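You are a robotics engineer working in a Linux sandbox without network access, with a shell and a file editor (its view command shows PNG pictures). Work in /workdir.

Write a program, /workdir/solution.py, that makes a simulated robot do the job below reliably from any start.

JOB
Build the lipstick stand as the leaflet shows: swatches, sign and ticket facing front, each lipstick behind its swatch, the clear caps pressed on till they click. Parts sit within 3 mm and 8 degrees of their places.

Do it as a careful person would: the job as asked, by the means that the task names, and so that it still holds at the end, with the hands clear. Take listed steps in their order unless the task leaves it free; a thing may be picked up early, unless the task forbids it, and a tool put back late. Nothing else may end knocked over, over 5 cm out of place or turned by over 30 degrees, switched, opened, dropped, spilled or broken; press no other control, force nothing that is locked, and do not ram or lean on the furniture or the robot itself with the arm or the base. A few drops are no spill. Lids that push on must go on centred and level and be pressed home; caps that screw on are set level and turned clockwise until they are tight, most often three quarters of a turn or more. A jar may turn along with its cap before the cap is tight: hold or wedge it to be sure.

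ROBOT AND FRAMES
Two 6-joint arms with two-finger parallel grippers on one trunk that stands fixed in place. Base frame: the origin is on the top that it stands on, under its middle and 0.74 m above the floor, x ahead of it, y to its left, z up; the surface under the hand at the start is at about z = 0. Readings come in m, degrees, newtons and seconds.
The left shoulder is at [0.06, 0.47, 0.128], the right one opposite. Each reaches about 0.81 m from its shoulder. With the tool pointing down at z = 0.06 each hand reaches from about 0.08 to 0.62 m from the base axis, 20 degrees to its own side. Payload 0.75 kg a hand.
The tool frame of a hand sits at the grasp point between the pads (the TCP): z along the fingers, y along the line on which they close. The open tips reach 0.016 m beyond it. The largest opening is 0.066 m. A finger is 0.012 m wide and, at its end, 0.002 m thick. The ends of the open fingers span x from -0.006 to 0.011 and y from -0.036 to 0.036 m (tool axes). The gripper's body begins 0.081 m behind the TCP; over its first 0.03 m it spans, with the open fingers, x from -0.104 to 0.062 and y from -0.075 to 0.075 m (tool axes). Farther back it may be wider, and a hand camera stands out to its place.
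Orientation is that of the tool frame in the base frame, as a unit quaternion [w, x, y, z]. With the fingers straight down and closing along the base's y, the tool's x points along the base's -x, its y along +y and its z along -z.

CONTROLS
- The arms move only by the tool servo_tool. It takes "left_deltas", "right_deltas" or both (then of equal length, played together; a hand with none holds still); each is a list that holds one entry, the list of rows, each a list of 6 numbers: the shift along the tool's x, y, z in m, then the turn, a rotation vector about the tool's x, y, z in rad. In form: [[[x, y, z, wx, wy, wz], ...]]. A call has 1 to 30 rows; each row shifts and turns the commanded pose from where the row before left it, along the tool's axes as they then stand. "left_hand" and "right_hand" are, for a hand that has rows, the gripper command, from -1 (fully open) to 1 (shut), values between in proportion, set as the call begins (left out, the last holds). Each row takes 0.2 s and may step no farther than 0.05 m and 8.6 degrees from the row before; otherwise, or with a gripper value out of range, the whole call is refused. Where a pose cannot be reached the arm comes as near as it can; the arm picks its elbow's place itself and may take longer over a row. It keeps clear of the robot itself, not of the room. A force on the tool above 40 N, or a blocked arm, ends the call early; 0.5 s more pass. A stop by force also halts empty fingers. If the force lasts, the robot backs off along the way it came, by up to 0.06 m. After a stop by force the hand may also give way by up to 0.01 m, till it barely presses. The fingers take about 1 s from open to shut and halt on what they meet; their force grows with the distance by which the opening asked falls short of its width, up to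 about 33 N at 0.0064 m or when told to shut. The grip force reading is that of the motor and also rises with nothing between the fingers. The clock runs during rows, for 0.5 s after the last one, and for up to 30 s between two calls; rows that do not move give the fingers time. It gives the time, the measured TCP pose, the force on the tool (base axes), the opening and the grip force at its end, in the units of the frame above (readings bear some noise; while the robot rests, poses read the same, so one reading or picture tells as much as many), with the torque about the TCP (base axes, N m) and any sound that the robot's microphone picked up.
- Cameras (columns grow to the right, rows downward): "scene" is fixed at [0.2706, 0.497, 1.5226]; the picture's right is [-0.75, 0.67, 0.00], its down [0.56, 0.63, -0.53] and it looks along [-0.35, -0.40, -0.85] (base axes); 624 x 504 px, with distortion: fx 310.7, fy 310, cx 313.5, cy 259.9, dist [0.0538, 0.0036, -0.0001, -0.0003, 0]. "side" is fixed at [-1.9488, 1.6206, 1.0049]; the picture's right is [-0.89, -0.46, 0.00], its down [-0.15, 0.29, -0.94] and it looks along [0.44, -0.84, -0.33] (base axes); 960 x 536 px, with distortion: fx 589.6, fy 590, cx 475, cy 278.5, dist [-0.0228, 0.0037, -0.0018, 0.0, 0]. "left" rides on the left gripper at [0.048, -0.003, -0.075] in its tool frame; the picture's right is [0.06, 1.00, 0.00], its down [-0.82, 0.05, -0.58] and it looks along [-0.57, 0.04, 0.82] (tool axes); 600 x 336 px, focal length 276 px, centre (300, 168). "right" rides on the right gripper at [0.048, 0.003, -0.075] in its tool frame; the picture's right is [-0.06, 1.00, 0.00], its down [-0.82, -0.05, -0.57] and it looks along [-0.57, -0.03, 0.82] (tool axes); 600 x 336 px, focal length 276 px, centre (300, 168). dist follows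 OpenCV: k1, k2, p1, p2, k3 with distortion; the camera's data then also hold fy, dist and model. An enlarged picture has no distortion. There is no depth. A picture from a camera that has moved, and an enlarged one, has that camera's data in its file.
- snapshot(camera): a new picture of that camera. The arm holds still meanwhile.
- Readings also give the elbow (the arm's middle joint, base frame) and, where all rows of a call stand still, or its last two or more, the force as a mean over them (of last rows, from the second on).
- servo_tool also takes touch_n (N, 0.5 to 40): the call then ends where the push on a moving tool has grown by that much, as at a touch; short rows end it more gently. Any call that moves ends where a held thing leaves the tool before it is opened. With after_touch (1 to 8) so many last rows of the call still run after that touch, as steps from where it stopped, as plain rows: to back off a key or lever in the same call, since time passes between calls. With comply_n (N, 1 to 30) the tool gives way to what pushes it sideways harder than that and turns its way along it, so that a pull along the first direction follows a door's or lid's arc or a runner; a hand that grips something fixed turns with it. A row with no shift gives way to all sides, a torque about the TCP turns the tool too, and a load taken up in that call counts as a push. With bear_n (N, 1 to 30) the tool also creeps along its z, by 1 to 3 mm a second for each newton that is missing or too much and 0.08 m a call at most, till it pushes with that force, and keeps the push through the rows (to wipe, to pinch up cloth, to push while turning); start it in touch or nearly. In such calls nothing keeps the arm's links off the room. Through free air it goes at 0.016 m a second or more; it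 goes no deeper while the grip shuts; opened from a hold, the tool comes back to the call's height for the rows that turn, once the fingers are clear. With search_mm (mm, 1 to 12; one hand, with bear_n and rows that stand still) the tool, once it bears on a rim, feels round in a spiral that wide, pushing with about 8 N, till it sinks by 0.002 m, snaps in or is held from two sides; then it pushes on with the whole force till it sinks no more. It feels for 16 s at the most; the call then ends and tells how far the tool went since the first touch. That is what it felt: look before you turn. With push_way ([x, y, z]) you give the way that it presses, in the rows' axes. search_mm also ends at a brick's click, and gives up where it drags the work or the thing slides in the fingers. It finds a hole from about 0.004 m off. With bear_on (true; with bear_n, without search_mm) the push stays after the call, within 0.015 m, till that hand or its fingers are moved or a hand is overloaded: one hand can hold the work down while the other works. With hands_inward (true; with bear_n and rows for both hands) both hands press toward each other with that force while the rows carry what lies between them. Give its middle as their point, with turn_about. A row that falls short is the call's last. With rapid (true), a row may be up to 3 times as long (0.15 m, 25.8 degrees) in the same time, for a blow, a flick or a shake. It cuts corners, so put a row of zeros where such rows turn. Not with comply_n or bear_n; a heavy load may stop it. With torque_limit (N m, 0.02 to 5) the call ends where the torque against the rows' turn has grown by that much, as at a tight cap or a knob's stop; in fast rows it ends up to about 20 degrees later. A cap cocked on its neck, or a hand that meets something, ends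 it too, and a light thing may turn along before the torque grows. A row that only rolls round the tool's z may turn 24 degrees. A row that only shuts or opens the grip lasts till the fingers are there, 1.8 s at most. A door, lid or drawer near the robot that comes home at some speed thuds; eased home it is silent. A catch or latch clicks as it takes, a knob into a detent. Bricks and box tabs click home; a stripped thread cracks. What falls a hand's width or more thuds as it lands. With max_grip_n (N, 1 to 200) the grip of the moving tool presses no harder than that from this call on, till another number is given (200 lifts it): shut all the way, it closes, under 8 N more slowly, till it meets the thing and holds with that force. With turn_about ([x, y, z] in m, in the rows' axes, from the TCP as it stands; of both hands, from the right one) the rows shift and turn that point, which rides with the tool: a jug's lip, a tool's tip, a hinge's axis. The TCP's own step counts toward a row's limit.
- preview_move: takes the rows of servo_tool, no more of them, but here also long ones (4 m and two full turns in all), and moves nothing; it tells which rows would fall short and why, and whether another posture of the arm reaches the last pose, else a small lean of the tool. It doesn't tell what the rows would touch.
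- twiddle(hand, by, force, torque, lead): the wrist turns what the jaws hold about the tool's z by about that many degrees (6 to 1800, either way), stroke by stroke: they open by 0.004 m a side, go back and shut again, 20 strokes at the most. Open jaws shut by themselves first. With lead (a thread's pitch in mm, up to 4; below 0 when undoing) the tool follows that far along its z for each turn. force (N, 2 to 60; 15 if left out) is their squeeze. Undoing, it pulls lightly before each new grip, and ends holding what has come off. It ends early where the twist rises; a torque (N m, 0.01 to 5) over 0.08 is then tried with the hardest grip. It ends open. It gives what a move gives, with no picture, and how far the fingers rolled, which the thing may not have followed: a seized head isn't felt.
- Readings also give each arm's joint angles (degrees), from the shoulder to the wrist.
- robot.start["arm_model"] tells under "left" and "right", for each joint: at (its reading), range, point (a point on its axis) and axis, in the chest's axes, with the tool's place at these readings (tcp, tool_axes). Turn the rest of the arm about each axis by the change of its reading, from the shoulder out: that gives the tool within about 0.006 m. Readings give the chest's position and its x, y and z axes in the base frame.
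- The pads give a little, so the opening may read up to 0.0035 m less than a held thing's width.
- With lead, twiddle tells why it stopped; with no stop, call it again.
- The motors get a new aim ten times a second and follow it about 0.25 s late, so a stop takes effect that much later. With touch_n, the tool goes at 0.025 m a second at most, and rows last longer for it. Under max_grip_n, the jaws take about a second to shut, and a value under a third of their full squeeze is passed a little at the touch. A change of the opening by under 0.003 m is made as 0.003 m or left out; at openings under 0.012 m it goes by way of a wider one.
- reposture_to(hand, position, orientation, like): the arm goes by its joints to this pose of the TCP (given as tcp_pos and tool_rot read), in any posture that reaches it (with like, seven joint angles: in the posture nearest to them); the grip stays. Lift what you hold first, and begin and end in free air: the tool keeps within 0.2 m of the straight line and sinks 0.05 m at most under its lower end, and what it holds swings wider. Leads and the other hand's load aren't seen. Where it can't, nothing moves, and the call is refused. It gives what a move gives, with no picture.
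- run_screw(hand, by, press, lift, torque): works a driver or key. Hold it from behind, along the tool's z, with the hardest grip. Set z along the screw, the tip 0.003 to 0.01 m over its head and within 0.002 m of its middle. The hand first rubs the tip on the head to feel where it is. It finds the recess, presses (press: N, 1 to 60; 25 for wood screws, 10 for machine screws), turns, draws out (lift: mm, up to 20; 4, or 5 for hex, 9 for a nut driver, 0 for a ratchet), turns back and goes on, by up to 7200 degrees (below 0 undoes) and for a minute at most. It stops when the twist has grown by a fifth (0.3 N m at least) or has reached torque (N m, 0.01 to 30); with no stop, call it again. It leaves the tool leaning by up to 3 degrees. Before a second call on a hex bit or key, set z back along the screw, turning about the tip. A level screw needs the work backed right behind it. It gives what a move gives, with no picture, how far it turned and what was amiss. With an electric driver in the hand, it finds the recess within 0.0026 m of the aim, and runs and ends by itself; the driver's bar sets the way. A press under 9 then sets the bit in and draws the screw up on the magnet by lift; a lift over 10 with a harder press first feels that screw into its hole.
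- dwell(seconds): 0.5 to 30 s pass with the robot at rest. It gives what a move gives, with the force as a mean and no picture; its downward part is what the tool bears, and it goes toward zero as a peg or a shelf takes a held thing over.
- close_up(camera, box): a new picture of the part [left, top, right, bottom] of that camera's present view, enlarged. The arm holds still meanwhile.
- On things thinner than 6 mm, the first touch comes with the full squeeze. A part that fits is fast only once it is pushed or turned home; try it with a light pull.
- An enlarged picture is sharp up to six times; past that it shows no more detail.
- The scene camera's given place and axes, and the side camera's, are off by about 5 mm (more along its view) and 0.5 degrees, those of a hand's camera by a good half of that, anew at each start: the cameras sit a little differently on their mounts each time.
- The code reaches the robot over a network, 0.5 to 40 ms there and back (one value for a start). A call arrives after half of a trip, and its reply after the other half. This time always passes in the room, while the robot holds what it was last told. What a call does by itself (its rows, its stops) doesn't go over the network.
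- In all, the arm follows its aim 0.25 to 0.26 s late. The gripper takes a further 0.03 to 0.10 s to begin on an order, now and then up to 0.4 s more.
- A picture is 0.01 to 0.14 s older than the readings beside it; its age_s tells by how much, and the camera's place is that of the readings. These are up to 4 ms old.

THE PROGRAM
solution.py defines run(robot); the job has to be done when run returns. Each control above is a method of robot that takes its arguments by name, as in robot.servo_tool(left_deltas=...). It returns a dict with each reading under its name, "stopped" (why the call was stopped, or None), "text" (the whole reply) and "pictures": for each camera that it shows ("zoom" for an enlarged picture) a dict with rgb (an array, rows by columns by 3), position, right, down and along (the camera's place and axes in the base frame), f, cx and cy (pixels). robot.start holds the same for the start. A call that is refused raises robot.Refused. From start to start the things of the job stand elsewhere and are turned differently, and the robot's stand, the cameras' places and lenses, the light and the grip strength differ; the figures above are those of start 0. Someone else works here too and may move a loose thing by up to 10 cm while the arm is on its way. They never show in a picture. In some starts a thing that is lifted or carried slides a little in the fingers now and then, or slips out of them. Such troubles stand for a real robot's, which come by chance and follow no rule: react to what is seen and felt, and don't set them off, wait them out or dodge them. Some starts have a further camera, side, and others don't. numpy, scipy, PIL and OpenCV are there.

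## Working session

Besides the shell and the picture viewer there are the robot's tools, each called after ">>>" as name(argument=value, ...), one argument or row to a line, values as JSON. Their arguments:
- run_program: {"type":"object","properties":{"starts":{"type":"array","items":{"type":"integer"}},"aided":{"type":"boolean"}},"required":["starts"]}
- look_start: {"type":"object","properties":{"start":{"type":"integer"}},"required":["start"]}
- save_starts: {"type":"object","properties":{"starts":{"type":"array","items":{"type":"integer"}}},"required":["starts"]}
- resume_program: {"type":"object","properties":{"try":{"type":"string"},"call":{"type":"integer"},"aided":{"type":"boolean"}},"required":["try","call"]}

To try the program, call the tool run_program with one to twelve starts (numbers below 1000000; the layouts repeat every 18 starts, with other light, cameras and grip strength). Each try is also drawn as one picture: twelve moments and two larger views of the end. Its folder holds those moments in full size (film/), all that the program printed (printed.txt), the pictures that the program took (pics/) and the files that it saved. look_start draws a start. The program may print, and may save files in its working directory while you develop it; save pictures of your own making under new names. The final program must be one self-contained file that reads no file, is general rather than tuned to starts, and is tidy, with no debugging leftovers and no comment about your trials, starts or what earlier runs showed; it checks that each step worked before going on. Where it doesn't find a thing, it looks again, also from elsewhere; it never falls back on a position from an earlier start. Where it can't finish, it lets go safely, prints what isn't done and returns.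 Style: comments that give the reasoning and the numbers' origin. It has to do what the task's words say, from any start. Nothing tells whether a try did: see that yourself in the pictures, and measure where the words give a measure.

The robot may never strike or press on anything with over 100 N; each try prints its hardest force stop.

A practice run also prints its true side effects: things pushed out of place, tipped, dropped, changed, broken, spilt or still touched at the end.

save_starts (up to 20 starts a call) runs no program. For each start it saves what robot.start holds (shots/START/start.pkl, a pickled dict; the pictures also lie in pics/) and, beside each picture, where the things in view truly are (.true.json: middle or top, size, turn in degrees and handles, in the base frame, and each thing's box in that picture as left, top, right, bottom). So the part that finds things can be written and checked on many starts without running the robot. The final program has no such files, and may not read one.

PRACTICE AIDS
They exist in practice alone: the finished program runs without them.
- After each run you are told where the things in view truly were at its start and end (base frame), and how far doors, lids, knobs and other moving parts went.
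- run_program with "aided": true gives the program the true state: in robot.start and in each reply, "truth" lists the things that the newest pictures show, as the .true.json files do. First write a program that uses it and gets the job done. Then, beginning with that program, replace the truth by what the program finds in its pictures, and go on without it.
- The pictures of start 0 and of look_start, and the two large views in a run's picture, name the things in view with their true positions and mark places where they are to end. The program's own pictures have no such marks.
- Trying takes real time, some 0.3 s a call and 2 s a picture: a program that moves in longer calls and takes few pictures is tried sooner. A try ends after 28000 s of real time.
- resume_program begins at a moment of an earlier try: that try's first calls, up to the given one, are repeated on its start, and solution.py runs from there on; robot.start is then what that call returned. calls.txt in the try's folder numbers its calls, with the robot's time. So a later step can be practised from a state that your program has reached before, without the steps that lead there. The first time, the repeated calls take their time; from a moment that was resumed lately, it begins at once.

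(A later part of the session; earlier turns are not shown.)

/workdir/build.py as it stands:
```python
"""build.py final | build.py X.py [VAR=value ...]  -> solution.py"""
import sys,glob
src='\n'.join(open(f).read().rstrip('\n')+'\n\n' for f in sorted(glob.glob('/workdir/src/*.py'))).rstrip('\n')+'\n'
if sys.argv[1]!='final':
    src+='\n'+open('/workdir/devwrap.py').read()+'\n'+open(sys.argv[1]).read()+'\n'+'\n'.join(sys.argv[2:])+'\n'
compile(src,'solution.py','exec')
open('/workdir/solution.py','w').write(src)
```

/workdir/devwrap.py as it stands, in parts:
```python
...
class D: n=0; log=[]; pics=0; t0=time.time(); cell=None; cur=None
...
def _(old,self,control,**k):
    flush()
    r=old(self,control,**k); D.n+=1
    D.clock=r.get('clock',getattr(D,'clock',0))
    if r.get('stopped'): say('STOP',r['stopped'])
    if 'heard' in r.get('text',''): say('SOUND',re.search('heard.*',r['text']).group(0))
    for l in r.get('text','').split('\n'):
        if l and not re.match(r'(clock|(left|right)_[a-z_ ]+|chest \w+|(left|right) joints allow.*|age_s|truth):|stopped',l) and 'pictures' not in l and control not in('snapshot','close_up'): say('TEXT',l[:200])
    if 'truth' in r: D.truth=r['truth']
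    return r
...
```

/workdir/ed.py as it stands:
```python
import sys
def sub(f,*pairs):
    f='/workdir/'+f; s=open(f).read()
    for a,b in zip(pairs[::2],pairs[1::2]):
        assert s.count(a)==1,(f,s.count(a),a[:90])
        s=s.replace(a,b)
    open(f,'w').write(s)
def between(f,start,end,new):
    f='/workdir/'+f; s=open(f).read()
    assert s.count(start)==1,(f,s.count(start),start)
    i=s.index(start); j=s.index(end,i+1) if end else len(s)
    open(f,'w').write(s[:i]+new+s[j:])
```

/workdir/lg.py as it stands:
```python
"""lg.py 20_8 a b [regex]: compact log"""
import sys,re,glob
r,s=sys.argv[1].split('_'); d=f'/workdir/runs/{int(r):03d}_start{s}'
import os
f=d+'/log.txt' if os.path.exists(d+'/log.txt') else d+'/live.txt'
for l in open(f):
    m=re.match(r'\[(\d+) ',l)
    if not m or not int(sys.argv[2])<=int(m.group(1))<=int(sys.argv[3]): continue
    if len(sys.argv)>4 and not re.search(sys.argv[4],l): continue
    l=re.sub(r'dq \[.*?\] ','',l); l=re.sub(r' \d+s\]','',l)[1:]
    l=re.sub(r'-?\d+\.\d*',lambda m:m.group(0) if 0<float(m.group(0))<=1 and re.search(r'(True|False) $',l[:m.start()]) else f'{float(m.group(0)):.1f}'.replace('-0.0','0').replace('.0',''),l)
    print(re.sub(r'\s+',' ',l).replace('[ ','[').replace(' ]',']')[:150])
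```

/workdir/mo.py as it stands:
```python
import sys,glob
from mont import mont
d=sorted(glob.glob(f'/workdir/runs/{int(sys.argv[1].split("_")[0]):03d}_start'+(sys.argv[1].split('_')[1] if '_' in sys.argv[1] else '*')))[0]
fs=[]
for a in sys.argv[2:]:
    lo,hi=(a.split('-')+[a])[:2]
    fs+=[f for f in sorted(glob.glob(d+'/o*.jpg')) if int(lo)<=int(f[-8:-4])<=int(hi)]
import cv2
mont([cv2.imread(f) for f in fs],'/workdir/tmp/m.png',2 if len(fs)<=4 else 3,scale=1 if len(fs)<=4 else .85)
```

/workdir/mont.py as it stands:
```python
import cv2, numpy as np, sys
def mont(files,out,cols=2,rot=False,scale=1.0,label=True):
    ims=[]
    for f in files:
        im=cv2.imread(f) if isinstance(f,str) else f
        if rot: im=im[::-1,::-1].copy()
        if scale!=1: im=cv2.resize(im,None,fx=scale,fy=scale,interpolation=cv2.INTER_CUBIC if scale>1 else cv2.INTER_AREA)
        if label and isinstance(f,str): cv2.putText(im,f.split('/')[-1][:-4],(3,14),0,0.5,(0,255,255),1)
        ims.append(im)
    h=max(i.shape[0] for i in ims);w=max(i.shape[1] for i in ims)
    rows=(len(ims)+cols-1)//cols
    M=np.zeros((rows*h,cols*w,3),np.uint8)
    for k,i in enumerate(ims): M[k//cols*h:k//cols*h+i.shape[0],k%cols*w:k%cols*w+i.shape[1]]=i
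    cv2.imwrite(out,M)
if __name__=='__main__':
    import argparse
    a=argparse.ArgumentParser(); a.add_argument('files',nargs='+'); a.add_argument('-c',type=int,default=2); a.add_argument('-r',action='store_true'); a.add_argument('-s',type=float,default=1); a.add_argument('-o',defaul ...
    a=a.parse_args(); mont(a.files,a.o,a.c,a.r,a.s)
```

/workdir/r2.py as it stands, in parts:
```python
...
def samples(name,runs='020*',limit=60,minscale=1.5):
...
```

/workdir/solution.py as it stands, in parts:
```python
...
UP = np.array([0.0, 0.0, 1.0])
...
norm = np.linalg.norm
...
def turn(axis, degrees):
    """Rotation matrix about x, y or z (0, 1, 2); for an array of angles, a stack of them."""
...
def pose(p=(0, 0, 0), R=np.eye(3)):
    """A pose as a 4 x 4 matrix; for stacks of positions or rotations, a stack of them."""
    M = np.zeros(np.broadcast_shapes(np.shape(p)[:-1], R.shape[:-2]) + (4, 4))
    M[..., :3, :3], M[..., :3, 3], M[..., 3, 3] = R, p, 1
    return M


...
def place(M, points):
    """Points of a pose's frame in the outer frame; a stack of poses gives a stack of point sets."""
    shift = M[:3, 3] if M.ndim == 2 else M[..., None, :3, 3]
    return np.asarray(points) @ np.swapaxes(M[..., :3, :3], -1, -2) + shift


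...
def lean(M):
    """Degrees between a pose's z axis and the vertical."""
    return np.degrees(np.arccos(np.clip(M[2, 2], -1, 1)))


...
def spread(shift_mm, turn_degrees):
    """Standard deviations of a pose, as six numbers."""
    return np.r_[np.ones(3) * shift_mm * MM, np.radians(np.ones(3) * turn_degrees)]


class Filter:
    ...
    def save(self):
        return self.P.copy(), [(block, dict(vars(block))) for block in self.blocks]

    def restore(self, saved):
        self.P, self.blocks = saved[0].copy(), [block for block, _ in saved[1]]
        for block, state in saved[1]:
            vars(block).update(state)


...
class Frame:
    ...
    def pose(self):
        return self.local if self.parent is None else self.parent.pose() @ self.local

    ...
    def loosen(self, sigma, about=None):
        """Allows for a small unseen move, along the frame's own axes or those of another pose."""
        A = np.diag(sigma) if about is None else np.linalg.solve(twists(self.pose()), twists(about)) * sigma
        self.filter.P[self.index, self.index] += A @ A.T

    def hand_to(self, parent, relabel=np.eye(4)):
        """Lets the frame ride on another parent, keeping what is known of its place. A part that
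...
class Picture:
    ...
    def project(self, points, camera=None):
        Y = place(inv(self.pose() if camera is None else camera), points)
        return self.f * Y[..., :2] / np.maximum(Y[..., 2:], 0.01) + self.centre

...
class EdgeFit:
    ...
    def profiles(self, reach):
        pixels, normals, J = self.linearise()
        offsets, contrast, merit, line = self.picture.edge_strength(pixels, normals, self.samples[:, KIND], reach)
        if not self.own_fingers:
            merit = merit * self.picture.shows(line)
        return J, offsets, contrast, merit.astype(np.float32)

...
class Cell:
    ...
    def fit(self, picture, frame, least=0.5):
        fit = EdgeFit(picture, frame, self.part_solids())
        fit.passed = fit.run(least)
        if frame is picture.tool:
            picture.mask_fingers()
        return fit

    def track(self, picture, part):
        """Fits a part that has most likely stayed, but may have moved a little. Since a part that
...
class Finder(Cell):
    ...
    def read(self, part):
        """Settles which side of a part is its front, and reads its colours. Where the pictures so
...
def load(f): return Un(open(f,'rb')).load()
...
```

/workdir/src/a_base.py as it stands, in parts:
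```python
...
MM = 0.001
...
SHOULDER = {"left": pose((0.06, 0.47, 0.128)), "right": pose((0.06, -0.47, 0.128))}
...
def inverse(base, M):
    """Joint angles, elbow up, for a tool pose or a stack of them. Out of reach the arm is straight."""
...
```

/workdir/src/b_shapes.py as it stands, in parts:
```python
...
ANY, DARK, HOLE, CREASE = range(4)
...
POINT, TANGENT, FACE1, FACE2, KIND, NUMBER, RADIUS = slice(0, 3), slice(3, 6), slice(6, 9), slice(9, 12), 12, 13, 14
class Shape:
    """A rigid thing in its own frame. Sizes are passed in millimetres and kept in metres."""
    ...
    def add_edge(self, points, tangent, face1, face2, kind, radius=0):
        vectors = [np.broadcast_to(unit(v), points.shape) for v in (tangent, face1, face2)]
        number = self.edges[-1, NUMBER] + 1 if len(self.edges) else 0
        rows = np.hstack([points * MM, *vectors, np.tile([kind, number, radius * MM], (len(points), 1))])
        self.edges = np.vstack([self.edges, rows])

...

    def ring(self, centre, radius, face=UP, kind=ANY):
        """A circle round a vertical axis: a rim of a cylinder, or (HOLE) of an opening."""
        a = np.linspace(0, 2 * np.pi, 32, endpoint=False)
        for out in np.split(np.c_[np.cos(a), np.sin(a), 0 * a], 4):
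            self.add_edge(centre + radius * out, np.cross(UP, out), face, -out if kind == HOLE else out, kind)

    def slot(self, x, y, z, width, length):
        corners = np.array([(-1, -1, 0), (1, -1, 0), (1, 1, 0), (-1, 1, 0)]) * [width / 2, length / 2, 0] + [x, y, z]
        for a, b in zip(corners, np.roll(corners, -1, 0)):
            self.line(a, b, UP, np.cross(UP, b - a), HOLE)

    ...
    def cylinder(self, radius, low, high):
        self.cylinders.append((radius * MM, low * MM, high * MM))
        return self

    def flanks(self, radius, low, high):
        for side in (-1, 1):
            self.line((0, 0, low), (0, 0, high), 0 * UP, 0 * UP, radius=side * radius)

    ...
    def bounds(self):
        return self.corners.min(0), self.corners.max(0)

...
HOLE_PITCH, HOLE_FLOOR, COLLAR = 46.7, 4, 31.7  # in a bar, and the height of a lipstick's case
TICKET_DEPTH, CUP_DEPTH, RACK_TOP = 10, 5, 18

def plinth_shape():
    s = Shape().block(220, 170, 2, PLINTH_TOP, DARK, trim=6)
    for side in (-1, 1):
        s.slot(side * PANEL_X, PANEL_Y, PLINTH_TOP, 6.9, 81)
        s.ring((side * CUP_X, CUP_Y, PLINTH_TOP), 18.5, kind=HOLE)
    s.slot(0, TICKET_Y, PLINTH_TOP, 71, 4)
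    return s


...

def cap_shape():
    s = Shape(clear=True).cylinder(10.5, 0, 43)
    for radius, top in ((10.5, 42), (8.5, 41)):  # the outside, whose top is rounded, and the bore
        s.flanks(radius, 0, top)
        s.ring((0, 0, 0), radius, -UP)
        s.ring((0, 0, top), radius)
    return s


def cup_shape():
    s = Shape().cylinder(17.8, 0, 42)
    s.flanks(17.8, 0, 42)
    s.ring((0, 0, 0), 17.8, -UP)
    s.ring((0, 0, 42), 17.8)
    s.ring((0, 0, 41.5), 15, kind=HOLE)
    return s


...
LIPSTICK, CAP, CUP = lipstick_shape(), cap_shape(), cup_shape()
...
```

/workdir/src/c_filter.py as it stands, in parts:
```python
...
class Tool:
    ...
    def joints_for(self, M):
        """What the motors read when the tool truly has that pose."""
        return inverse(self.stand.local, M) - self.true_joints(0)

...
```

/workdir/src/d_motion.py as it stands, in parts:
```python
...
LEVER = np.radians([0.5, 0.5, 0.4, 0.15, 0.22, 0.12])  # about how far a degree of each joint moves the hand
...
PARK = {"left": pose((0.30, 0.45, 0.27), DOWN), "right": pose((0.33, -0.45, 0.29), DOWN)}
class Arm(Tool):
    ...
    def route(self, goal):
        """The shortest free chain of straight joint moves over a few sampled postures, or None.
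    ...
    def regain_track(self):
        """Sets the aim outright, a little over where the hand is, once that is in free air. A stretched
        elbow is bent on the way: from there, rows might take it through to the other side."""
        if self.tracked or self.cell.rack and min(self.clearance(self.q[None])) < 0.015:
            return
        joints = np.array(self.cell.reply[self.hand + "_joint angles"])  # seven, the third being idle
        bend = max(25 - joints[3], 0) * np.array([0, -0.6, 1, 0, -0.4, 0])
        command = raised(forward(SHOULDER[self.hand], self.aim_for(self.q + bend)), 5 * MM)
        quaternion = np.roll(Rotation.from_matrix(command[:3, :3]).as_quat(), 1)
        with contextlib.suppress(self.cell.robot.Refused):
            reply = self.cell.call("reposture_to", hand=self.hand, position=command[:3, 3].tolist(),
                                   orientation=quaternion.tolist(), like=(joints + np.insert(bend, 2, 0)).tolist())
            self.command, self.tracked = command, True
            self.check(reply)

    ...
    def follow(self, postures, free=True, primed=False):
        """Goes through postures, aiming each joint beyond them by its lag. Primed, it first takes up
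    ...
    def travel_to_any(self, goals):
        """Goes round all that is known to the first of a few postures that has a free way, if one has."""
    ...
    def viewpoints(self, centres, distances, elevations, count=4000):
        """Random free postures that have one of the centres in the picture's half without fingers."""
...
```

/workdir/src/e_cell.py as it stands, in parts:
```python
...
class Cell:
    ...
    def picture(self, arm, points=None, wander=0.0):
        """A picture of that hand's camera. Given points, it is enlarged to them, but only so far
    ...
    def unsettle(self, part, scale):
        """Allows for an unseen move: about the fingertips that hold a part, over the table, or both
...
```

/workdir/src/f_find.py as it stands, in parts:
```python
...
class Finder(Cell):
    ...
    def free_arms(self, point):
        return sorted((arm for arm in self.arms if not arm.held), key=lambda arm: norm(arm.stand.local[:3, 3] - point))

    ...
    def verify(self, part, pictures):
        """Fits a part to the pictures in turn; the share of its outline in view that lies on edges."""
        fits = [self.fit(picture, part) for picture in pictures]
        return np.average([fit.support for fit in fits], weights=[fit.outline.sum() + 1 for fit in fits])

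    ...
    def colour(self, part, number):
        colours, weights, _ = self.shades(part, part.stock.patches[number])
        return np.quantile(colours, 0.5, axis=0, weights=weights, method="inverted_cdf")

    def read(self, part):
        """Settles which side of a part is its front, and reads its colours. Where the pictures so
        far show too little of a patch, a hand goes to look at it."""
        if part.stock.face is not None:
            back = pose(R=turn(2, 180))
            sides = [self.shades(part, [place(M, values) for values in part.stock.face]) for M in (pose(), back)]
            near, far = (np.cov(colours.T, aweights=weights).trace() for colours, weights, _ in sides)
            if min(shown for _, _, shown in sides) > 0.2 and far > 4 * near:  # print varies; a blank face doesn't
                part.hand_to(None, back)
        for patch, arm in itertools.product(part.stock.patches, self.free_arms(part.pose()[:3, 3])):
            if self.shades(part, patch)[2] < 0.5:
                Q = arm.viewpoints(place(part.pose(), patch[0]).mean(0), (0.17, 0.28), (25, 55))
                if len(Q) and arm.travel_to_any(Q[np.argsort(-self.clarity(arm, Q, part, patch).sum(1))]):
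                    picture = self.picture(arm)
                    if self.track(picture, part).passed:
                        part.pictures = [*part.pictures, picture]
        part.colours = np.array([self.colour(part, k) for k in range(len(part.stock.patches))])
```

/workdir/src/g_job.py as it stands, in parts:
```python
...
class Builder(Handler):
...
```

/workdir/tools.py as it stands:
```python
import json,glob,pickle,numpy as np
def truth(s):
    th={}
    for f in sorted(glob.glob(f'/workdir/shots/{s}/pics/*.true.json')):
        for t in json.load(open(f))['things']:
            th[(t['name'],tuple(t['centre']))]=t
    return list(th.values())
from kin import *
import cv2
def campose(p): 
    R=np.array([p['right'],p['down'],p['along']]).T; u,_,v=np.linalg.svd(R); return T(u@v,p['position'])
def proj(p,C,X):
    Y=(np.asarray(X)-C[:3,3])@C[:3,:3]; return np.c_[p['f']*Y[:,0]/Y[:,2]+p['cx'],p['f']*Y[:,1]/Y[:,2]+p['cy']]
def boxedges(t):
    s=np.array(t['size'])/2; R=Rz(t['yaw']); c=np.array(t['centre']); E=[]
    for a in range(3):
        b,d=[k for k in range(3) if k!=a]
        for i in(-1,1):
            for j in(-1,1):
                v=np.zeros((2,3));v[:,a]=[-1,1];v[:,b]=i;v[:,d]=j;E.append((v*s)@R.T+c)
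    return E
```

>>> run_program(
  starts=[3,6,12,13],
  aided=true,
)

```text
start 3: the program ran to its end; ended at 317 s after 145 calls; force stops 0; side effects: none; picture: runs/024_start3/film.png
truly, at the start (base frame, m): lipstick stand plinth middle [0.312, 0.002, 0.011], turned -93.0 degrees; stepped side panel middle [0.341, 0.26, 0.066], turned -90.0 degrees; stepped side panel middle [0.341, 0.2, 0.066], turned -90.0 degrees; pale swatch bar middle [0.331, -0.303, 0.008], turned -96.0 degrees; dark swatch bar middle [0.42, -0.267, 0.008], turned -104.0 degrees; header sign middle [0.453, 0.28, 0.047], turned -90.0 degrees; price ticket middle [0.336, 0.34, 0.028], turned -90.0 degrees; white swab cup middle [0.102, 0.098, 0.021], turned -81.0 degrees; grey swab cup middle [0.187, 0.217, 0.021], turned -96.0 degrees; beige lipstick middle [0.156, -0.282, 0.034], turned -55.0 degrees; pink lipstick middle [0.178, -0.1, 0.034], turned -101.0 degrees; orange lipstick middle [0.208, -0.443, 0.034], turned -109.0 degrees; red lipstick middle [0.279, -0.168, 0.034], turned -125.0 degrees; purple lipstick middle [0.252, -0.284, 0.034], turned -87.0 degrees; brown lipstick middle [0.17, -0.194, 0.034], turned -97.0 degrees; lipstick cap middle [0.341, -0.167, 0.022], turned -126.0 degrees
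truly, at the end (base frame, m): lipstick stand plinth middle [0.312, 0.002, 0.011], turned -93.0 degrees; stepped side panel middle [0.341, 0.26, 0.066], turned -90.0 degrees; stepped side panel middle [0.341, 0.2, 0.066], turned -90.0 degrees; pale swatch bar middle [0.331, -0.303, 0.008], turned -96.0 degrees; dark swatch bar middle [0.42, -0.267, 0.008], turned -104.0 degrees; header sign middle [0.453, 0.28, 0.047], turned -90.0 degrees; price ticket middle [0.336, 0.34, 0.028], turned -90.0 degrees; white swab cup middle [0.259, 0.079, 0.035], turned -54.0 degrees; grey swab cup middle [0.25, -0.07, 0.035], turned -32.0 degrees; beige lipstick middle [0.156, -0.282, 0.034], turned -55.0 degrees; pink lipstick middle [0.178, -0.1, 0.034], turned -101.0 degrees; orange lipstick middle [0.208, -0.443, 0.034], turned -109.0 degrees; red lipstick middle [0.279, -0.168, 0.034], turned -125.0 degrees; purple lipstick middle [0.252, -0.284, 0.034], turned -87.0 degrees; brown lipstick middle [0.17, -0.194, 0.034], turned -97.0 degrees; lipstick cap middle [0.341, -0.167, 0.022], turned -126.0 degrees
[56] LYING cap [ 152.54 -379.94]
standing ease -inf
no hand can take the ticket to its place
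0 1+H 2+H
calls 145 pics 42 426s

start 6: the program ran to its end; ended at 338 s after 156 calls; force stops 0; side effects: none; picture: runs/024_start6/film.png
truly, at the start (base frame, m): lipstick stand plinth middle [0.255, -0.038, 0.011], turned -84.0 degrees; stepped side panel middle [0.341, 0.21, 0.066], turned -90.0 degrees; stepped side panel middle [0.341, 0.15, 0.066], turned -90.0 degrees; pale swatch bar middle [0.356, -0.359, 0.008], turned -99.0 degrees; dark swatch bar middle [0.433, -0.32, 0.008], turned -93.0 degrees; header sign middle [0.453, 0.23, 0.047], turned -90.0 degrees; price ticket middle [0.336, 0.29, 0.028], turned -90.0 degrees; white swab cup middle [0.241, 0.155, 0.021], turned -62.0 degrees; grey swab cup middle [0.223, 0.236, 0.021], turned -81.0 degrees; beige lipstick middle [0.371, -0.214, 0.034], turned -124.0 degrees; pink lipstick middle [0.277, -0.201, 0.034], turned -89.0 degrees; orange lipstick middle [0.291, -0.441, 0.034], turned -94.0 degrees; red lipstick middle [0.328, -0.2, 0.034], turned -78.0 degrees; purple lipstick middle [0.156, -0.368, 0.034], turned -63.0 degrees; brown lipstick middle [0.272, -0.333, 0.034], turned -116.0 degrees; lipstick cap middle [0.231, -0.195, 0.022], turned -121.0 degrees
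truly, at the end (base frame, m): lipstick stand plinth middle [0.255, -0.038, 0.011], turned -84.0 degrees; stepped side panel middle [0.341, 0.21, 0.066], turned -90.0 degrees; stepped side panel middle [0.341, 0.15, 0.066], turned -90.0 degrees; pale swatch bar middle [0.356, -0.359, 0.008], turned -99.0 degrees; dark swatch bar middle [0.433, -0.32, 0.008], turned -93.0 degrees; header sign middle [0.453, 0.23, 0.047], turned -90.0 degrees; price ticket middle [0.189, -0.044, 0.032], turned -84.0 degrees; white swab cup middle [0.19, 0.031, 0.035], turned -147.0 degrees; grey swab cup middle [0.204, -0.118, 0.035], turned 180.0 degrees; beige lipstick middle [0.371, -0.214, 0.034], turned -124.0 degrees; pink lipstick middle [0.277, -0.201, 0.034], turned -89.0 degrees; orange lipstick middle [0.291, -0.441, 0.034], turned -94.0 degrees; red lipstick middle [0.328, -0.2, 0.034], turned -78.0 degrees; purple lipstick middle [0.156, -0.368, 0.034], turned -63.0 degrees; brown lipstick middle [0.272, -0.333, 0.034], turned -116.0 degrees; lipstick cap middle [0.231, -0.195, 0.022], turned -121.0 degrees
Setback at the survey: the left arm was stopped in row 30 (left hand): the arm was blocked; the commanded pose is now the measured one.
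0+H 1+H 2+H
calls 156 pics 39 428s

start 12: the program ran to its end; ended at 302 s after 137 calls; force stops 0; side effects: none; picture: runs/024_start12/film.png
truly, at the start (base frame, m): lipstick stand plinth middle [0.291, -0.026, 0.011], turned -106.0 degrees; stepped side panel middle [0.341, 0.21, 0.066], turned -90.0 degrees; stepped side panel middle [0.341, 0.15, 0.066], turned -90.0 degrees; pale swatch bar middle [0.352, -0.336, 0.008], turned -104.0 degrees; dark swatch bar middle [0.441, -0.311, 0.008], turned -87.0 degrees; header sign middle [0.453, 0.23, 0.047], turned -90.0 degrees; price ticket middle [0.336, 0.29, 0.028], turned -90.0 degrees; white swab cup middle [0.103, 0.08, 0.021], turned -62.0 degrees; grey swab cup middle [0.226, 0.145, 0.021], turned -75.0 degrees; beige lipstick middle [0.279, -0.344, 0.034], turned -81.0 degrees; pink lipstick middle [0.332, -0.19, 0.034], turned -68.0 degrees; orange lipstick middle [0.28, -0.497, 0.034], turned -101.0 degrees; red lipstick middle [0.277, -0.217, 0.034], turned -99.0 degrees; purple lipstick middle [0.27, -0.419, 0.034], turned -105.0 degrees; brown lipstick middle [0.168, -0.245, 0.034], turned -76.0 degrees; lipstick stand leaflet middle [0.595, -0.346, 0.133], turned -94.0 degrees
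truly, at the end (base frame, m): lipstick stand plinth middle [0.29, -0.026, 0.011], turned -106.0 degrees; stepped side panel middle [0.341, 0.21, 0.066], turned -90.0 degrees; stepped side panel middle [0.341, 0.15, 0.066], turned -90.0 degrees; pale swatch bar middle [0.352, -0.336, 0.008], turned -104.0 degrees; dark swatch bar middle [0.441, -0.311, 0.008], turned -87.0 degrees; header sign middle [0.453, 0.23, 0.047], turned -90.0 degrees; price ticket middle [0.227, -0.008, 0.032], turned -106.0 degrees; white swab cup middle [0.255, 0.062, 0.035], turned -153.0 degrees; grey swab cup middle [0.214, -0.083, 0.035], turned -151.0 degrees; beige lipstick middle [0.279, -0.344, 0.034], turned -81.0 degrees; pink lipstick middle [0.332, -0.19, 0.034], turned -68.0 degrees; orange lipstick middle [0.28, -0.497, 0.034], turned -101.0 degrees; red lipstick middle [0.277, -0.217, 0.034], turned -99.0 degrees; purple lipstick middle [0.27, -0.419, 0.034], turned -105.0 degrees; brown lipstick middle [0.168, -0.245, 0.034], turned -76.0 degrees; lipstick cap middle [0.193, -0.191, 0.022], turned -80.0 degrees
0+H 1+H 2+H
calls 137 pics 39 375s

start 13: the program ran to its end; ended at 339 s after 178 calls; force stops 0; side effects: none; picture: runs/024_start13/film.png
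truly, at the start (base frame, m): lipstick stand plinth middle [0.247, -0.031, 0.011], turned -109.0 degrees; stepped side panel middle [0.341, 0.21, 0.066], turned -90.0 degrees; stepped side panel middle [0.341, 0.15, 0.066], turned -90.0 degrees; pale swatch bar middle [0.363, -0.345, 0.008], turned -86.0 degrees; dark swatch bar middle [0.437, -0.214, 0.008], turned -87.0 degrees; header sign middle [0.453, 0.23, 0.047], turned -90.0 degrees; price ticket middle [0.336, 0.29, 0.028], turned -90.0 degrees; white swab cup middle [0.203, 0.165, 0.021], turned -98.0 degrees; grey swab cup middle [0.258, 0.278, 0.021], turned -123.0 degrees; beige lipstick middle [0.164, -0.238, 0.034], turned -84.0 degrees; pink lipstick middle [0.304, -0.194, 0.034], turned -92.0 degrees; orange lipstick middle [0.156, -0.374, 0.034], turned -100.0 degrees; red lipstick middle [0.148, -0.191, 0.034], turned -88.0 degrees; purple lipstick middle [0.25, -0.397, 0.034], turned -85.0 degrees; brown lipstick middle [0.255, -0.343, 0.034], turned -85.0 degrees; lipstick cap middle [0.258, -0.251, 0.022], turned -103.0 degrees
truly, at the end (base frame, m): lipstick stand plinth middle [0.247, -0.031, 0.011], turned -109.0 degrees; stepped side panel middle [0.341, 0.21, 0.066], turned -90.0 degrees; stepped side panel middle [0.341, 0.15, 0.066], turned -90.0 degrees; pale swatch bar middle [0.363, -0.345, 0.008], turned -86.0 degrees; dark swatch bar middle [0.437, -0.214, 0.008], turned -87.0 degrees; header sign middle [0.453, 0.23, 0.047], turned -90.0 degrees; price ticket middle [0.185, -0.011, 0.032], turned -109.0 degrees; white swab cup middle [0.216, 0.058, 0.035], turned -88.0 degrees; grey swab cup middle [0.168, -0.084, 0.035], turned 161.0 degrees; beige lipstick middle [0.164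, -0.238, 0.034], turned -84.0 degrees; pink lipstick middle [0.304, -0.194, 0.034], turned -92.0 degrees; red lipstick middle [0.148, -0.191, 0.034], turned -88.0 degrees; purple lipstick middle [0.25, -0.397, 0.034], turned -85.0 degrees; brown lipstick middle [0.255, -0.343, 0.034], turned -85.0 degrees; lipstick cap middle [0.258, -0.251, 0.022], turned -103.0 degrees; lipstick cap middle [0.093, -0.223, 0.022], turned -108.0 degrees
0--+H 1+H 2+H
calls 178 pics 42 469s
```

```bash
cd /workdir && python lg.py 24_6 0 10 | head; head -8 runs/024_start6/calls.txt | cut -c1-330; python lg.py 24_3 56 100 'choose|MOVE|moved|track|TEXT|TROUBLE|grip|route'; python mo.py 24_3 57-85; grep -h TEXT runs/024*/log.txt | cut -d']' -f2- | sort | uniq -c | sort -rn | head -5
```

```text
3 STOP stopped in row 30 (left hand): the arm was blocked; the commanded pose is now the measured one 
3 TEXT stops so far: 1 
3 TROUBLE None the left arm was stopped in row 30 (left hand): the arm was blocked; the commanded pose is now the measured one 
4 TEXT stops so far: 1 
5 TEXT stops so far: 1 
6 TEXT stops so far: 1 
6 follow_chain left 26 mm [0.6 0.5 -0.3] F [6.1, -1.1, 4] w=66 
7 TEXT stops so far: 1 
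7 grip left 24 -> 23.8 0 
8 fit fingers True 1.00 n=88 z=1.1 
1 1.1 s reposture_to
2 1.9 s reposture_to
3 8.9 s servo_tool
4 10.5 s reposture_to
5 11.2 s reposture_to
6 17.0 s servo_tool
7 18.1 s servo_tool
8 18.1 s snapshot
58 track right f=656 cap True 0.91 n=146 z=0.3 [0.2 0 -0.3 -0.1 -0.2 0] 
60 track right f=691 cap True 0.88 n=146 z=0.4 [0.6 0 -0.4 0 -0.2 0] 
63 track right f=681 cap True 0.70 n=146 z=0.5 [0.2 0.1 1 0 0 0] 
65 track right f=765 cap True 0.90 n=142 z=0.5 [0.2 -0.1 -0.8 0 -0.5 0] 
65 choose cap [150.9 -379.6 9.9] right toolz [0.9 0 -0.3] toolx [-0.3 0 -0.9] w=21 spin -90 t=0.2 
66 grip right 39 -> 38.9 0 
68 track right f=647 cap True 0.83 n=142 z=0.9 [0.1 -0.5 0.4 -0.4 -0.2 0] 
70 track right f=544 cap True 0.85 n=142 z=0.8 [0 -0.1 0.3 -0.1 0 0] 
75 grip right 0 -> 19.3 32.8 
78 track right f=411 cap True 0.83 n=108 z=0.5 [0.2 0.5 0.1 0.2 0 0] 
82 grip right 30.3 -> 30.4 0.1 
84 track right f=525 cap True 0.85 n=142 z=0.4 [0 0.3 0.6 -0.1 -0.1 0] 
84 choose NONE 
84 MOVE_ASIDE ticket 
84 TROUBLE no hand can take the ticket to its place 
84 choose cup [111.2 103.2 0] left toolz [0.2 0 -1] toolx [-1 0 -0.2] w=36 spin -90 t=0.3 
85 grip left 53.6 -> 54 0 
87 track left f=691 cup True 0.94 n=106 z=0.9 [-0.5 0 0 0 0.1 0] 
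89 track left f=586 cup True 0.92 n=106 z=0.6 [-0.7 0.2 0.2 0 0 0] 
91 grip left 0 -> 34.3 33 
93 grip right 66 -> 66 0.1 
96 track left f=408 plinth True 0.68 n=92 z=1.1 [2.1 -0.3 -0.1 0 0 0] 
96 track left f=408 cup True 0.97 n=73 z=1.6 [-0.6 0.6 0.8 0.3 -0.4 0] 
98 track right f=818 plinth True 0.94 n=129 z=1.2 [-0.9 -0.1 0.8 0.1 0.1 -0.1] 
98 track right f=818 cup True 0.96 n=68 z=1.9 [1.6 -1 -2.5 -1.2 -0.1 -0.2] 
100 track right f=791 plinth True 0.93 n=100 z=2.2 [-0.9 1 0.8 0.1 0.1 -0.1] 
100 track right f=791 cup True 0.95 n=80 z=2.2 [0.9 -0.7 1.2 0.3 0 -0.4] 
    115  TEXT stops so far: 1
```

View /workdir/tmp/m.png

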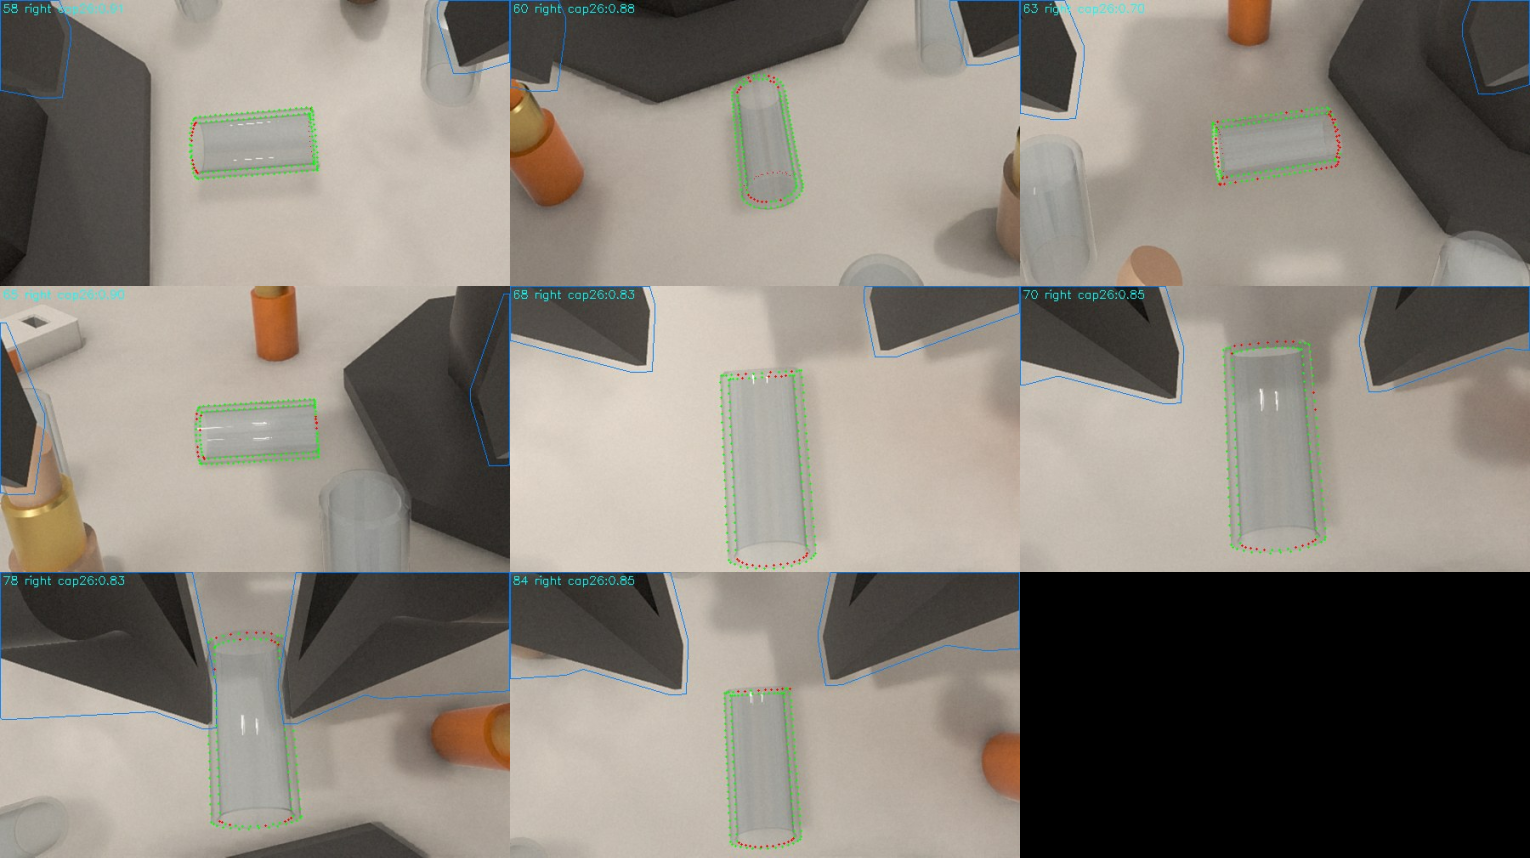

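```bash
cd /workdir && cat dev.py | head -30; cat > t.py <<'E'
from solution import *
import glob
ims=[]
for n in (58,60,63,65,68,70):
    c,p=load(f'runs/024_start3/p{n:04d}.pkl')
    part=[x for x in c.parts if lean(x.pose())>45][0]
    f=c.track(p,part)
    M=part.pose(); a,b=p.project(place(M,[[0,0,0],[0,0,.043]])); m=(a+b)/2; d=(b-a)/norm(b-a); s=f.scale.mean()/1000
    k=s/7
    A=np.array([[d[1]*k,-d[0]*k,0],[-d[0]*k,-d[1]*k,0]]); A[:,2]=m-A[:,:2]@[120,220]
    im=cv2.warpAffine(p.rgb,A,(240,440),flags=cv2.INTER_CUBIC|cv2.WARP_INVERSE_MAP)
    med=np.median(im); im=np.clip((im-med)*3.5+140,0,255).astype('u1')[:,:,::-1]; ims.append(im)
    r=[]
    for flip in (0,1):
        sv=c.filter.save()
        if flip: part.hand_to(None,pose((0,0,.0425),turn(0,180)))
        part.loosen(spread(1,1)); ff=c.fit(p,part); r.append(ff.support); c.filter.restore(sv)
    print(n,np.array(r))
cv2.imwrite('tmp/m.png',np.hstack(ims))
E
python t.py
```

```text
import sys,glob,json
__name__='<run_path>'
exec('\n'.join(open(f).read() for f in sorted(glob.glob('/workdir/src/*.py')))+open('/workdir/devwrap.py').read())
from tools import truth,q2R
from mont import mont
58 [0.92 0.91]
60 [0.88 0.82]
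63 [0.69 0.7 ]
65 [0.9  0.87]
68 [0.82 0.8 ]
70 [0.85 0.83]
```

View /workdir/tmp/m.png

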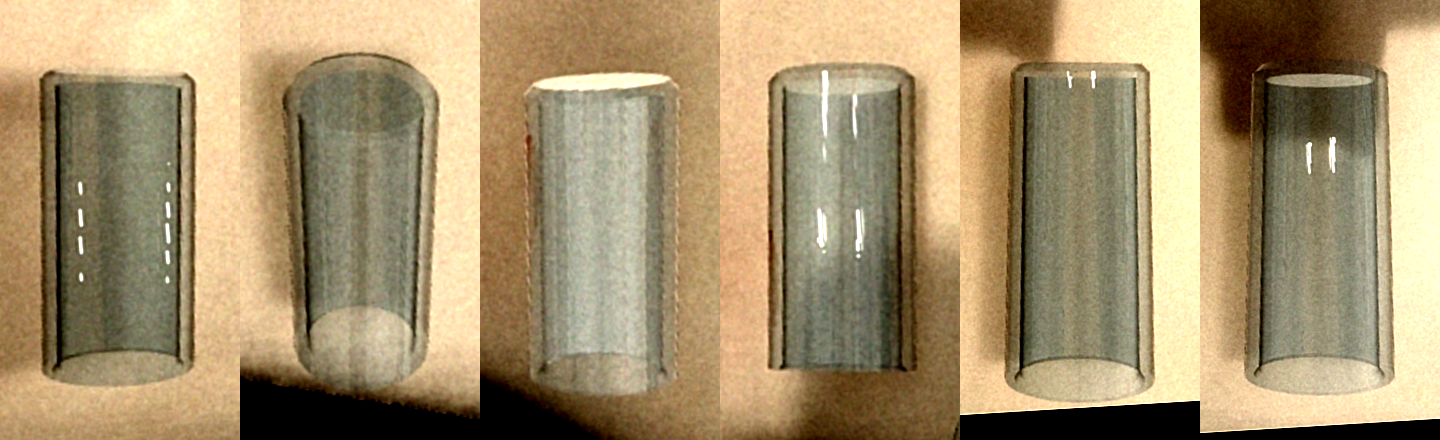

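```bash
cd /workdir && cat > t.py <<'E'
from ed import *
f='src/b_shapes.py'
between(f,'    def ring(','    def slot(','''    def ring(self, centre, radius, face=UP, kind=ANY, wall=1):
        """A circle round a vertical axis, where a face meets a wall that looks outward (1) or inward (-1)."""
        a = np.linspace(0, 2 * np.pi, 32, endpoint=False)
        for out in np.split(np.c_[np.cos(a), np.sin(a), 0 * a], 4):
            self.add_edge(centre + radius * out, np.cross(UP, out), face, wall * out, kind)

''')
s=open(f).read().replace('kind=HOLE)','kind=HOLE, wall=-1)'); open(f,'w').write(s)
between(f,'def cap_shape','def cup_shape','''def cap_shape():
    """Its top is bevelled and 1.7 mm thick. The far wall of the bore shows through as a darker band."""
    s = Shape(clear=True).cylinder(10.5, 0, 43)
    s.flanks(10.5, 0, 42)
    s.ring((0, 0, 0), 10.5, -UP)
    s.ring((0, 0, 42.7), 9.7)
    s.flanks(8.5, 1, 41)
    s.ring((0, 0, 0.7), 8.6, 0 * UP, wall=-1)
    s.ring((0, 0, 41.3), 8.5, 0 * UP, wall=-1)
    return s


''')
sub(f,'= 10, 5, 18','= 10, 8, 18')
E
python t.py; python build.py x8.py; cat > t.py <<'E'
from solution import *
import glob
def sharp(f):
    J,off,con,mer=f.profiles(4); mm=off[None]/f.scale[:,None]*1000
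    v=(mer*np.exp(-.5*(mm/.3)**2)).max(1); ring=f.samples[:,RADIUS]==0
    return v[ring&f.outline].mean()
res={}
def test(c,p,part,tag):
    r=[]
    for flip in (0,1):
        sv=c.filter.save()
        if flip: part.hand_to(part.parent,pose((0,0,.0425),turn(0,180)))
        part.loosen(spread(1,1)); ff=c.fit(p,part)
        if not ff.passed: c.filter.restore(sv); return
        r+=[ff.support,sharp(ff)]
        if not flip:
            J,off,con,mer=ff.profiles(4); kk=(mer*np.exp(-.5*(off/4*1.5)**2)).argmax(1); m=mer[np.arange(len(kk)),kk]
            for n,o,mm,k in zip(ff.samples[:,NUMBER],off[kk]/ff.scale*1000,m,ff.samples[:,KIND]):
                n=int(n); g='flank' if n<2 else 'foot' if n<6 else 'top' if n<10 else 'bflank' if n<12 else 'bfoot' if n<16 else 'btop'
                res.setdefault((tag,g,int(k)),[]).append((o,mm))
        c.filter.restore(sv)
    return r
for n in (58,60,63,65,68,70,78,84):
    c,p=load(f'runs/024_start3/p{n:04d}.pkl')
    part=[x for x in c.parts if lean(x.pose())>45][0]
    print(n,np.array(test(c,p,part,'lie')))
for s,a in ((7,670),(8,777),(9,558),(10,505)):
  for f in [f for f in sorted(glob.glob(f'runs/020_start{s}/p*.pkl')) if int(f[-8:-4])>a][:5]:
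    c,p=load(f)
    caps=[x for x in c.parts if x.shape is CAP]; part=min(caps,key=lambda x:norm(p.project(place(x.pose(),[[0,0,.02]]))-p.size/2)-1e5*(x.parent is not None))
    print(s,f[-8:-4],part.parent is not None,np.array(test(c,p,part,'held' if part.parent else 'stand')))
for k in sorted(res):
    v=np.array(res[k]); print(k,len(v),f'{np.average(v[:,0],weights=v[:,1]+1e-9):.2f} m={v[:,1].mean():.2f}')
E
python t.py
```

```text
58 [1.   0.5  0.89 0.35]
60 [0.95 0.41 0.93 0.41]
63 [0.8  0.46 0.77 0.32]
65 [0.92 0.44 0.92 0.37]
68 [0.97 0.51 0.83 0.36]
70 [0.92 0.54 0.84 0.45]
78 [0.97 0.46 0.86 0.41]
84 [0.99 0.5  0.98 0.43]
7 0674 False [0.98 0.55 1.   0.57]
7 0676 False [0.97 0.56 0.99 0.6 ]
7 0683 True [0.94 0.67 0.93 0.62]
7 0685 True [0.99 0.71 0.97 0.67]
7 0688 True [0.99 0.78 0.96 0.7 ]
8 0781 False [0.98 0.39 0.99 0.46]
8 0786 False [0.93 0.39 0.93 0.42]
8 0794 True [0.9  0.69 0.9  0.61]
8 0796 True [0.96 0.55 0.96 0.55]
8 0799 True [0.97 0.68 0.98 0.51]
9 0561 False [0.99 0.53 1.   0.58]
9 0563 False [0.96 0.52 0.96 0.55]
9 0572 True [0.97 0.71 0.97 0.66]
9 0574 True [0.99 0.77 0.98 0.71]
9 0576 True [1.   0.69 0.98 0.64]
10 0509 False [0.97 0.41 1.   0.46]
10 0511 False [0.98 0.43 0.97 0.45]
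10 0518 True [0.93 0.67 0.92 0.61]
10 0520 True [1.   0.68 0.97 0.6 ]
10 0522 True [0.99 0.69 0.99 0.69]
('held', 'bflank', 0) 315 -0.02 m=0.76
('held', 'bfoot', 0) 196 0.05 m=0.76
('held', 'btop', 0) 74 0.16 m=0.69
('held', 'flank', 0) 296 -0.00 m=0.91
('held', 'foot', 0) 177 -0.05 m=0.86
('held', 'top', 0) 74 0.11 m=0.88
('held', 'top', 3) 59 -0.09 m=0.43
('lie', 'bflank', 0) 311 -0.00 m=0.80
('lie', 'bfoot', 0) 130 0.15 m=0.63
('lie', 'btop', 0) 130 0.05 m=0.53
('lie', 'flank', 0) 314 -0.00 m=0.71
('lie', 'foot', 0) 121 -0.07 m=0.53
('lie', 'top', 0) 125 0.08 m=0.62
('lie', 'top', 3) 46 0.21 m=0.57
('stand', 'bflank', 0) 320 0.00 m=0.87
('stand', 'bfoot', 0) 133 0.04 m=0.70
('stand', 'btop', 0) 134 0.16 m=0.51
('stand', 'flank', 0) 336 0.01 m=0.87
('stand', 'foot', 0) 113 -0.16 m=0.38
('stand', 'top', 0) 140 0.19 m=0.68
('stand', 'top', 3) 116 -0.13 m=0.32
```

```bash
cd /workdir && cat > x7.py <<'E'
def run(robot):
    D.robot=robot
    c=Builder(robot); L,R=c.arms
    def show(t): print(t,c.reply['left_joint angles'],L.q,c.reply['left_tcp_pos'],inverse(SHOULDER['left'],L.command))
    show('start')
    for a in c.arms: a.regain_track()
    show('regain')
    chain=L.route(L.joints_for(PARK['left'])); print(chain)
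    postures=[]
    for a, b in zip(chain, chain[1:]):
        count = int(norm((b - a) * LEVER) / 0.03) + 2
        postures += [a + (b - a) * (1 - np.cos(np.pi * k / count)) / 2 for k in range(1, count + 1)]
    for k in range(0,len(postures),5):
        try: L.follow(postures[k:k+5])
        except Stuck as e: print(e); show('stuck'); break
        show(k)
E
python build.py x7.py
```

```text
(no output)
```

>>> run_program(
  starts=[6],
  aided=true,
)

```text
start 6: the program ran to its end; ended at 5 s after 4 calls; force stops 0; side effects: none; picture: runs/025_start6/film.png
truly, at the start (base frame, m): lipstick stand plinth middle [0.255, -0.038, 0.011], turned -84.0 degrees; stepped side panel middle [0.341, 0.21, 0.066], turned -90.0 degrees; stepped side panel middle [0.341, 0.15, 0.066], turned -90.0 degrees; pale swatch bar middle [0.356, -0.359, 0.008], turned -99.0 degrees; dark swatch bar middle [0.433, -0.32, 0.008], turned -93.0 degrees; header sign middle [0.453, 0.23, 0.047], turned -90.0 degrees; price ticket middle [0.336, 0.29, 0.028], turned -90.0 degrees; white swab cup middle [0.241, 0.155, 0.021], turned -62.0 degrees; grey swab cup middle [0.223, 0.236, 0.021], turned -81.0 degrees; beige lipstick middle [0.371, -0.214, 0.034], turned -124.0 degrees; pink lipstick middle [0.277, -0.201, 0.034], turned -89.0 degrees; orange lipstick middle [0.291, -0.441, 0.034], turned -94.0 degrees; red lipstick middle [0.328, -0.2, 0.034], turned -78.0 degrees; purple lipstick middle [0.156, -0.368, 0.034], turned -63.0 degrees; brown lipstick middle [0.272, -0.333, 0.034], turned -116.0 degrees; lipstick cap middle [0.231, -0.195, 0.022], turned -121.0 degrees
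truly, at the end (base frame, m): lipstick stand plinth middle [0.255, -0.038, 0.011], turned -84.0 degrees; stepped side panel middle [0.341, 0.21, 0.066], turned -90.0 degrees; stepped side panel middle [0.341, 0.15, 0.066], turned -90.0 degrees; pale swatch bar middle [0.356, -0.359, 0.008], turned -99.0 degrees; dark swatch bar middle [0.433, -0.32, 0.008], turned -93.0 degrees; header sign middle [0.453, 0.23, 0.047], turned -90.0 degrees; price ticket middle [0.336, 0.29, 0.028], turned -90.0 degrees; white swab cup middle [0.241, 0.155, 0.021], turned -62.0 degrees; grey swab cup middle [0.223, 0.236, 0.021], turned -81.0 degrees; beige lipstick middle [0.371, -0.214, 0.034], turned -124.0 degrees; pink lipstick middle [0.277, -0.201, 0.034], turned -89.0 degrees; orange lipstick middle [0.291, -0.441, 0.034], turned -94.0 degrees; red lipstick middle [0.328, -0.2, 0.034], turned -78.0 degrees; purple lipstick middle [0.156, -0.368, 0.034], turned -63.0 degrees; brown lipstick middle [0.272, -0.333, 0.034], turned -116.0 degrees; lipstick cap middle [0.231, -0.195, 0.022], turned -121.0 degrees
start [64.6, 53.0, 0.0, 9.6, 0.0, 119.7, 64.3] [-64.56  50.01  15.6   -0.05 116.7  -64.35] [0.2891, -0.0119, 0.1992] [-64.56  50.01  15.6   -0.05 116.7  -64.35]
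regain [64.6, 54.3, 0.0, 2.0, 0.0, 126.2, 64.3] [-64.56  44.75  21.19   0.01 116.47 -64.33] [0.2831, 0.001, 0.2216] [-64.56  40.64  27.53  -0.04 112.53 -64.35]
[[-64.56  44.75  21.19   0.01 116.47 -64.33]
 [ -4.76 -21.92 104.07   0.    97.85  -4.76]]
0 [61.5, 53.6, 0.0, 1.9, 0.0, 126.7, 61.4] [-61.47  44.27  20.66   0.03 117.27 -61.46] [0.3067, 0.0163, 0.2285] [-61.26  39.02  25.56   0.01 115.31 -61.05]
the left arm didn't get to where it was sent
stuck [53.1, 50.0, 0.0, 1.7, 0.0, 126.8, 53.1] [-53.07  40.23  21.36  -0.03 116.85 -53.08] [0.3657, 0.0632, 0.2614] [-53.07  40.23  21.36  -0.03 116.85 -53.08]
```

```bash
cd /workdir && cat > t.py <<'E'
from ed import *
sub('src/d_motion.py','bend = max(25 - joints[3], 0) * np.array([0, -0.6, 1, 0, -0.4, 0])','bend = 35 * (joints[3] < 20) * np.array([0, -0.6, 1, 0, -0.4, 0])')
sub('src/f_find.py','''        part.colours = np.array([self.colour(part, k)''','''        if part.shape is CAP and lean(part.pose()) > 45:
            self.tell_ends(part)
        part.colours = np.array([self.colour(part, k)''',
'''    def read(self, part):''','''    def tell_ends(self, cap):
        """Only a bevel and a thin floor mark the top of a lying cap; it takes close looks from above."""
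        corners, pictures = place(cap.pose(), CAP.corners), []
        for arm in self.free_arms(corners[0]) * 4:
            if len(pictures) < 4 and arm.travel_to_any(arm.viewpoints(corners.mean(0), (0.13, 0.17), (65, 90))):
                pictures.append(self.picture(arm, corners, 3 * MM))
        before, results = self.filter.save(), []
        for relabel in (pose(), pose(CAP.bounds[1] * UP, turn(0, 180))) if pictures else ():
            self.filter.restore(before)
            cap.hand_to(None, relabel)
            self.unsettle(cap, 1)
            results.append((self.verify(cap, pictures), self.filter.save()))
        self.filter.restore(max(results, key=lambda result: result[0], default=(0, before))[1])

    def read(self, part):''')
sub('devwrap.py',"|truth):|stopped'","|truth):|stop'")
E
python t.py; python build.py x7.py
```

```text
(no output)
```

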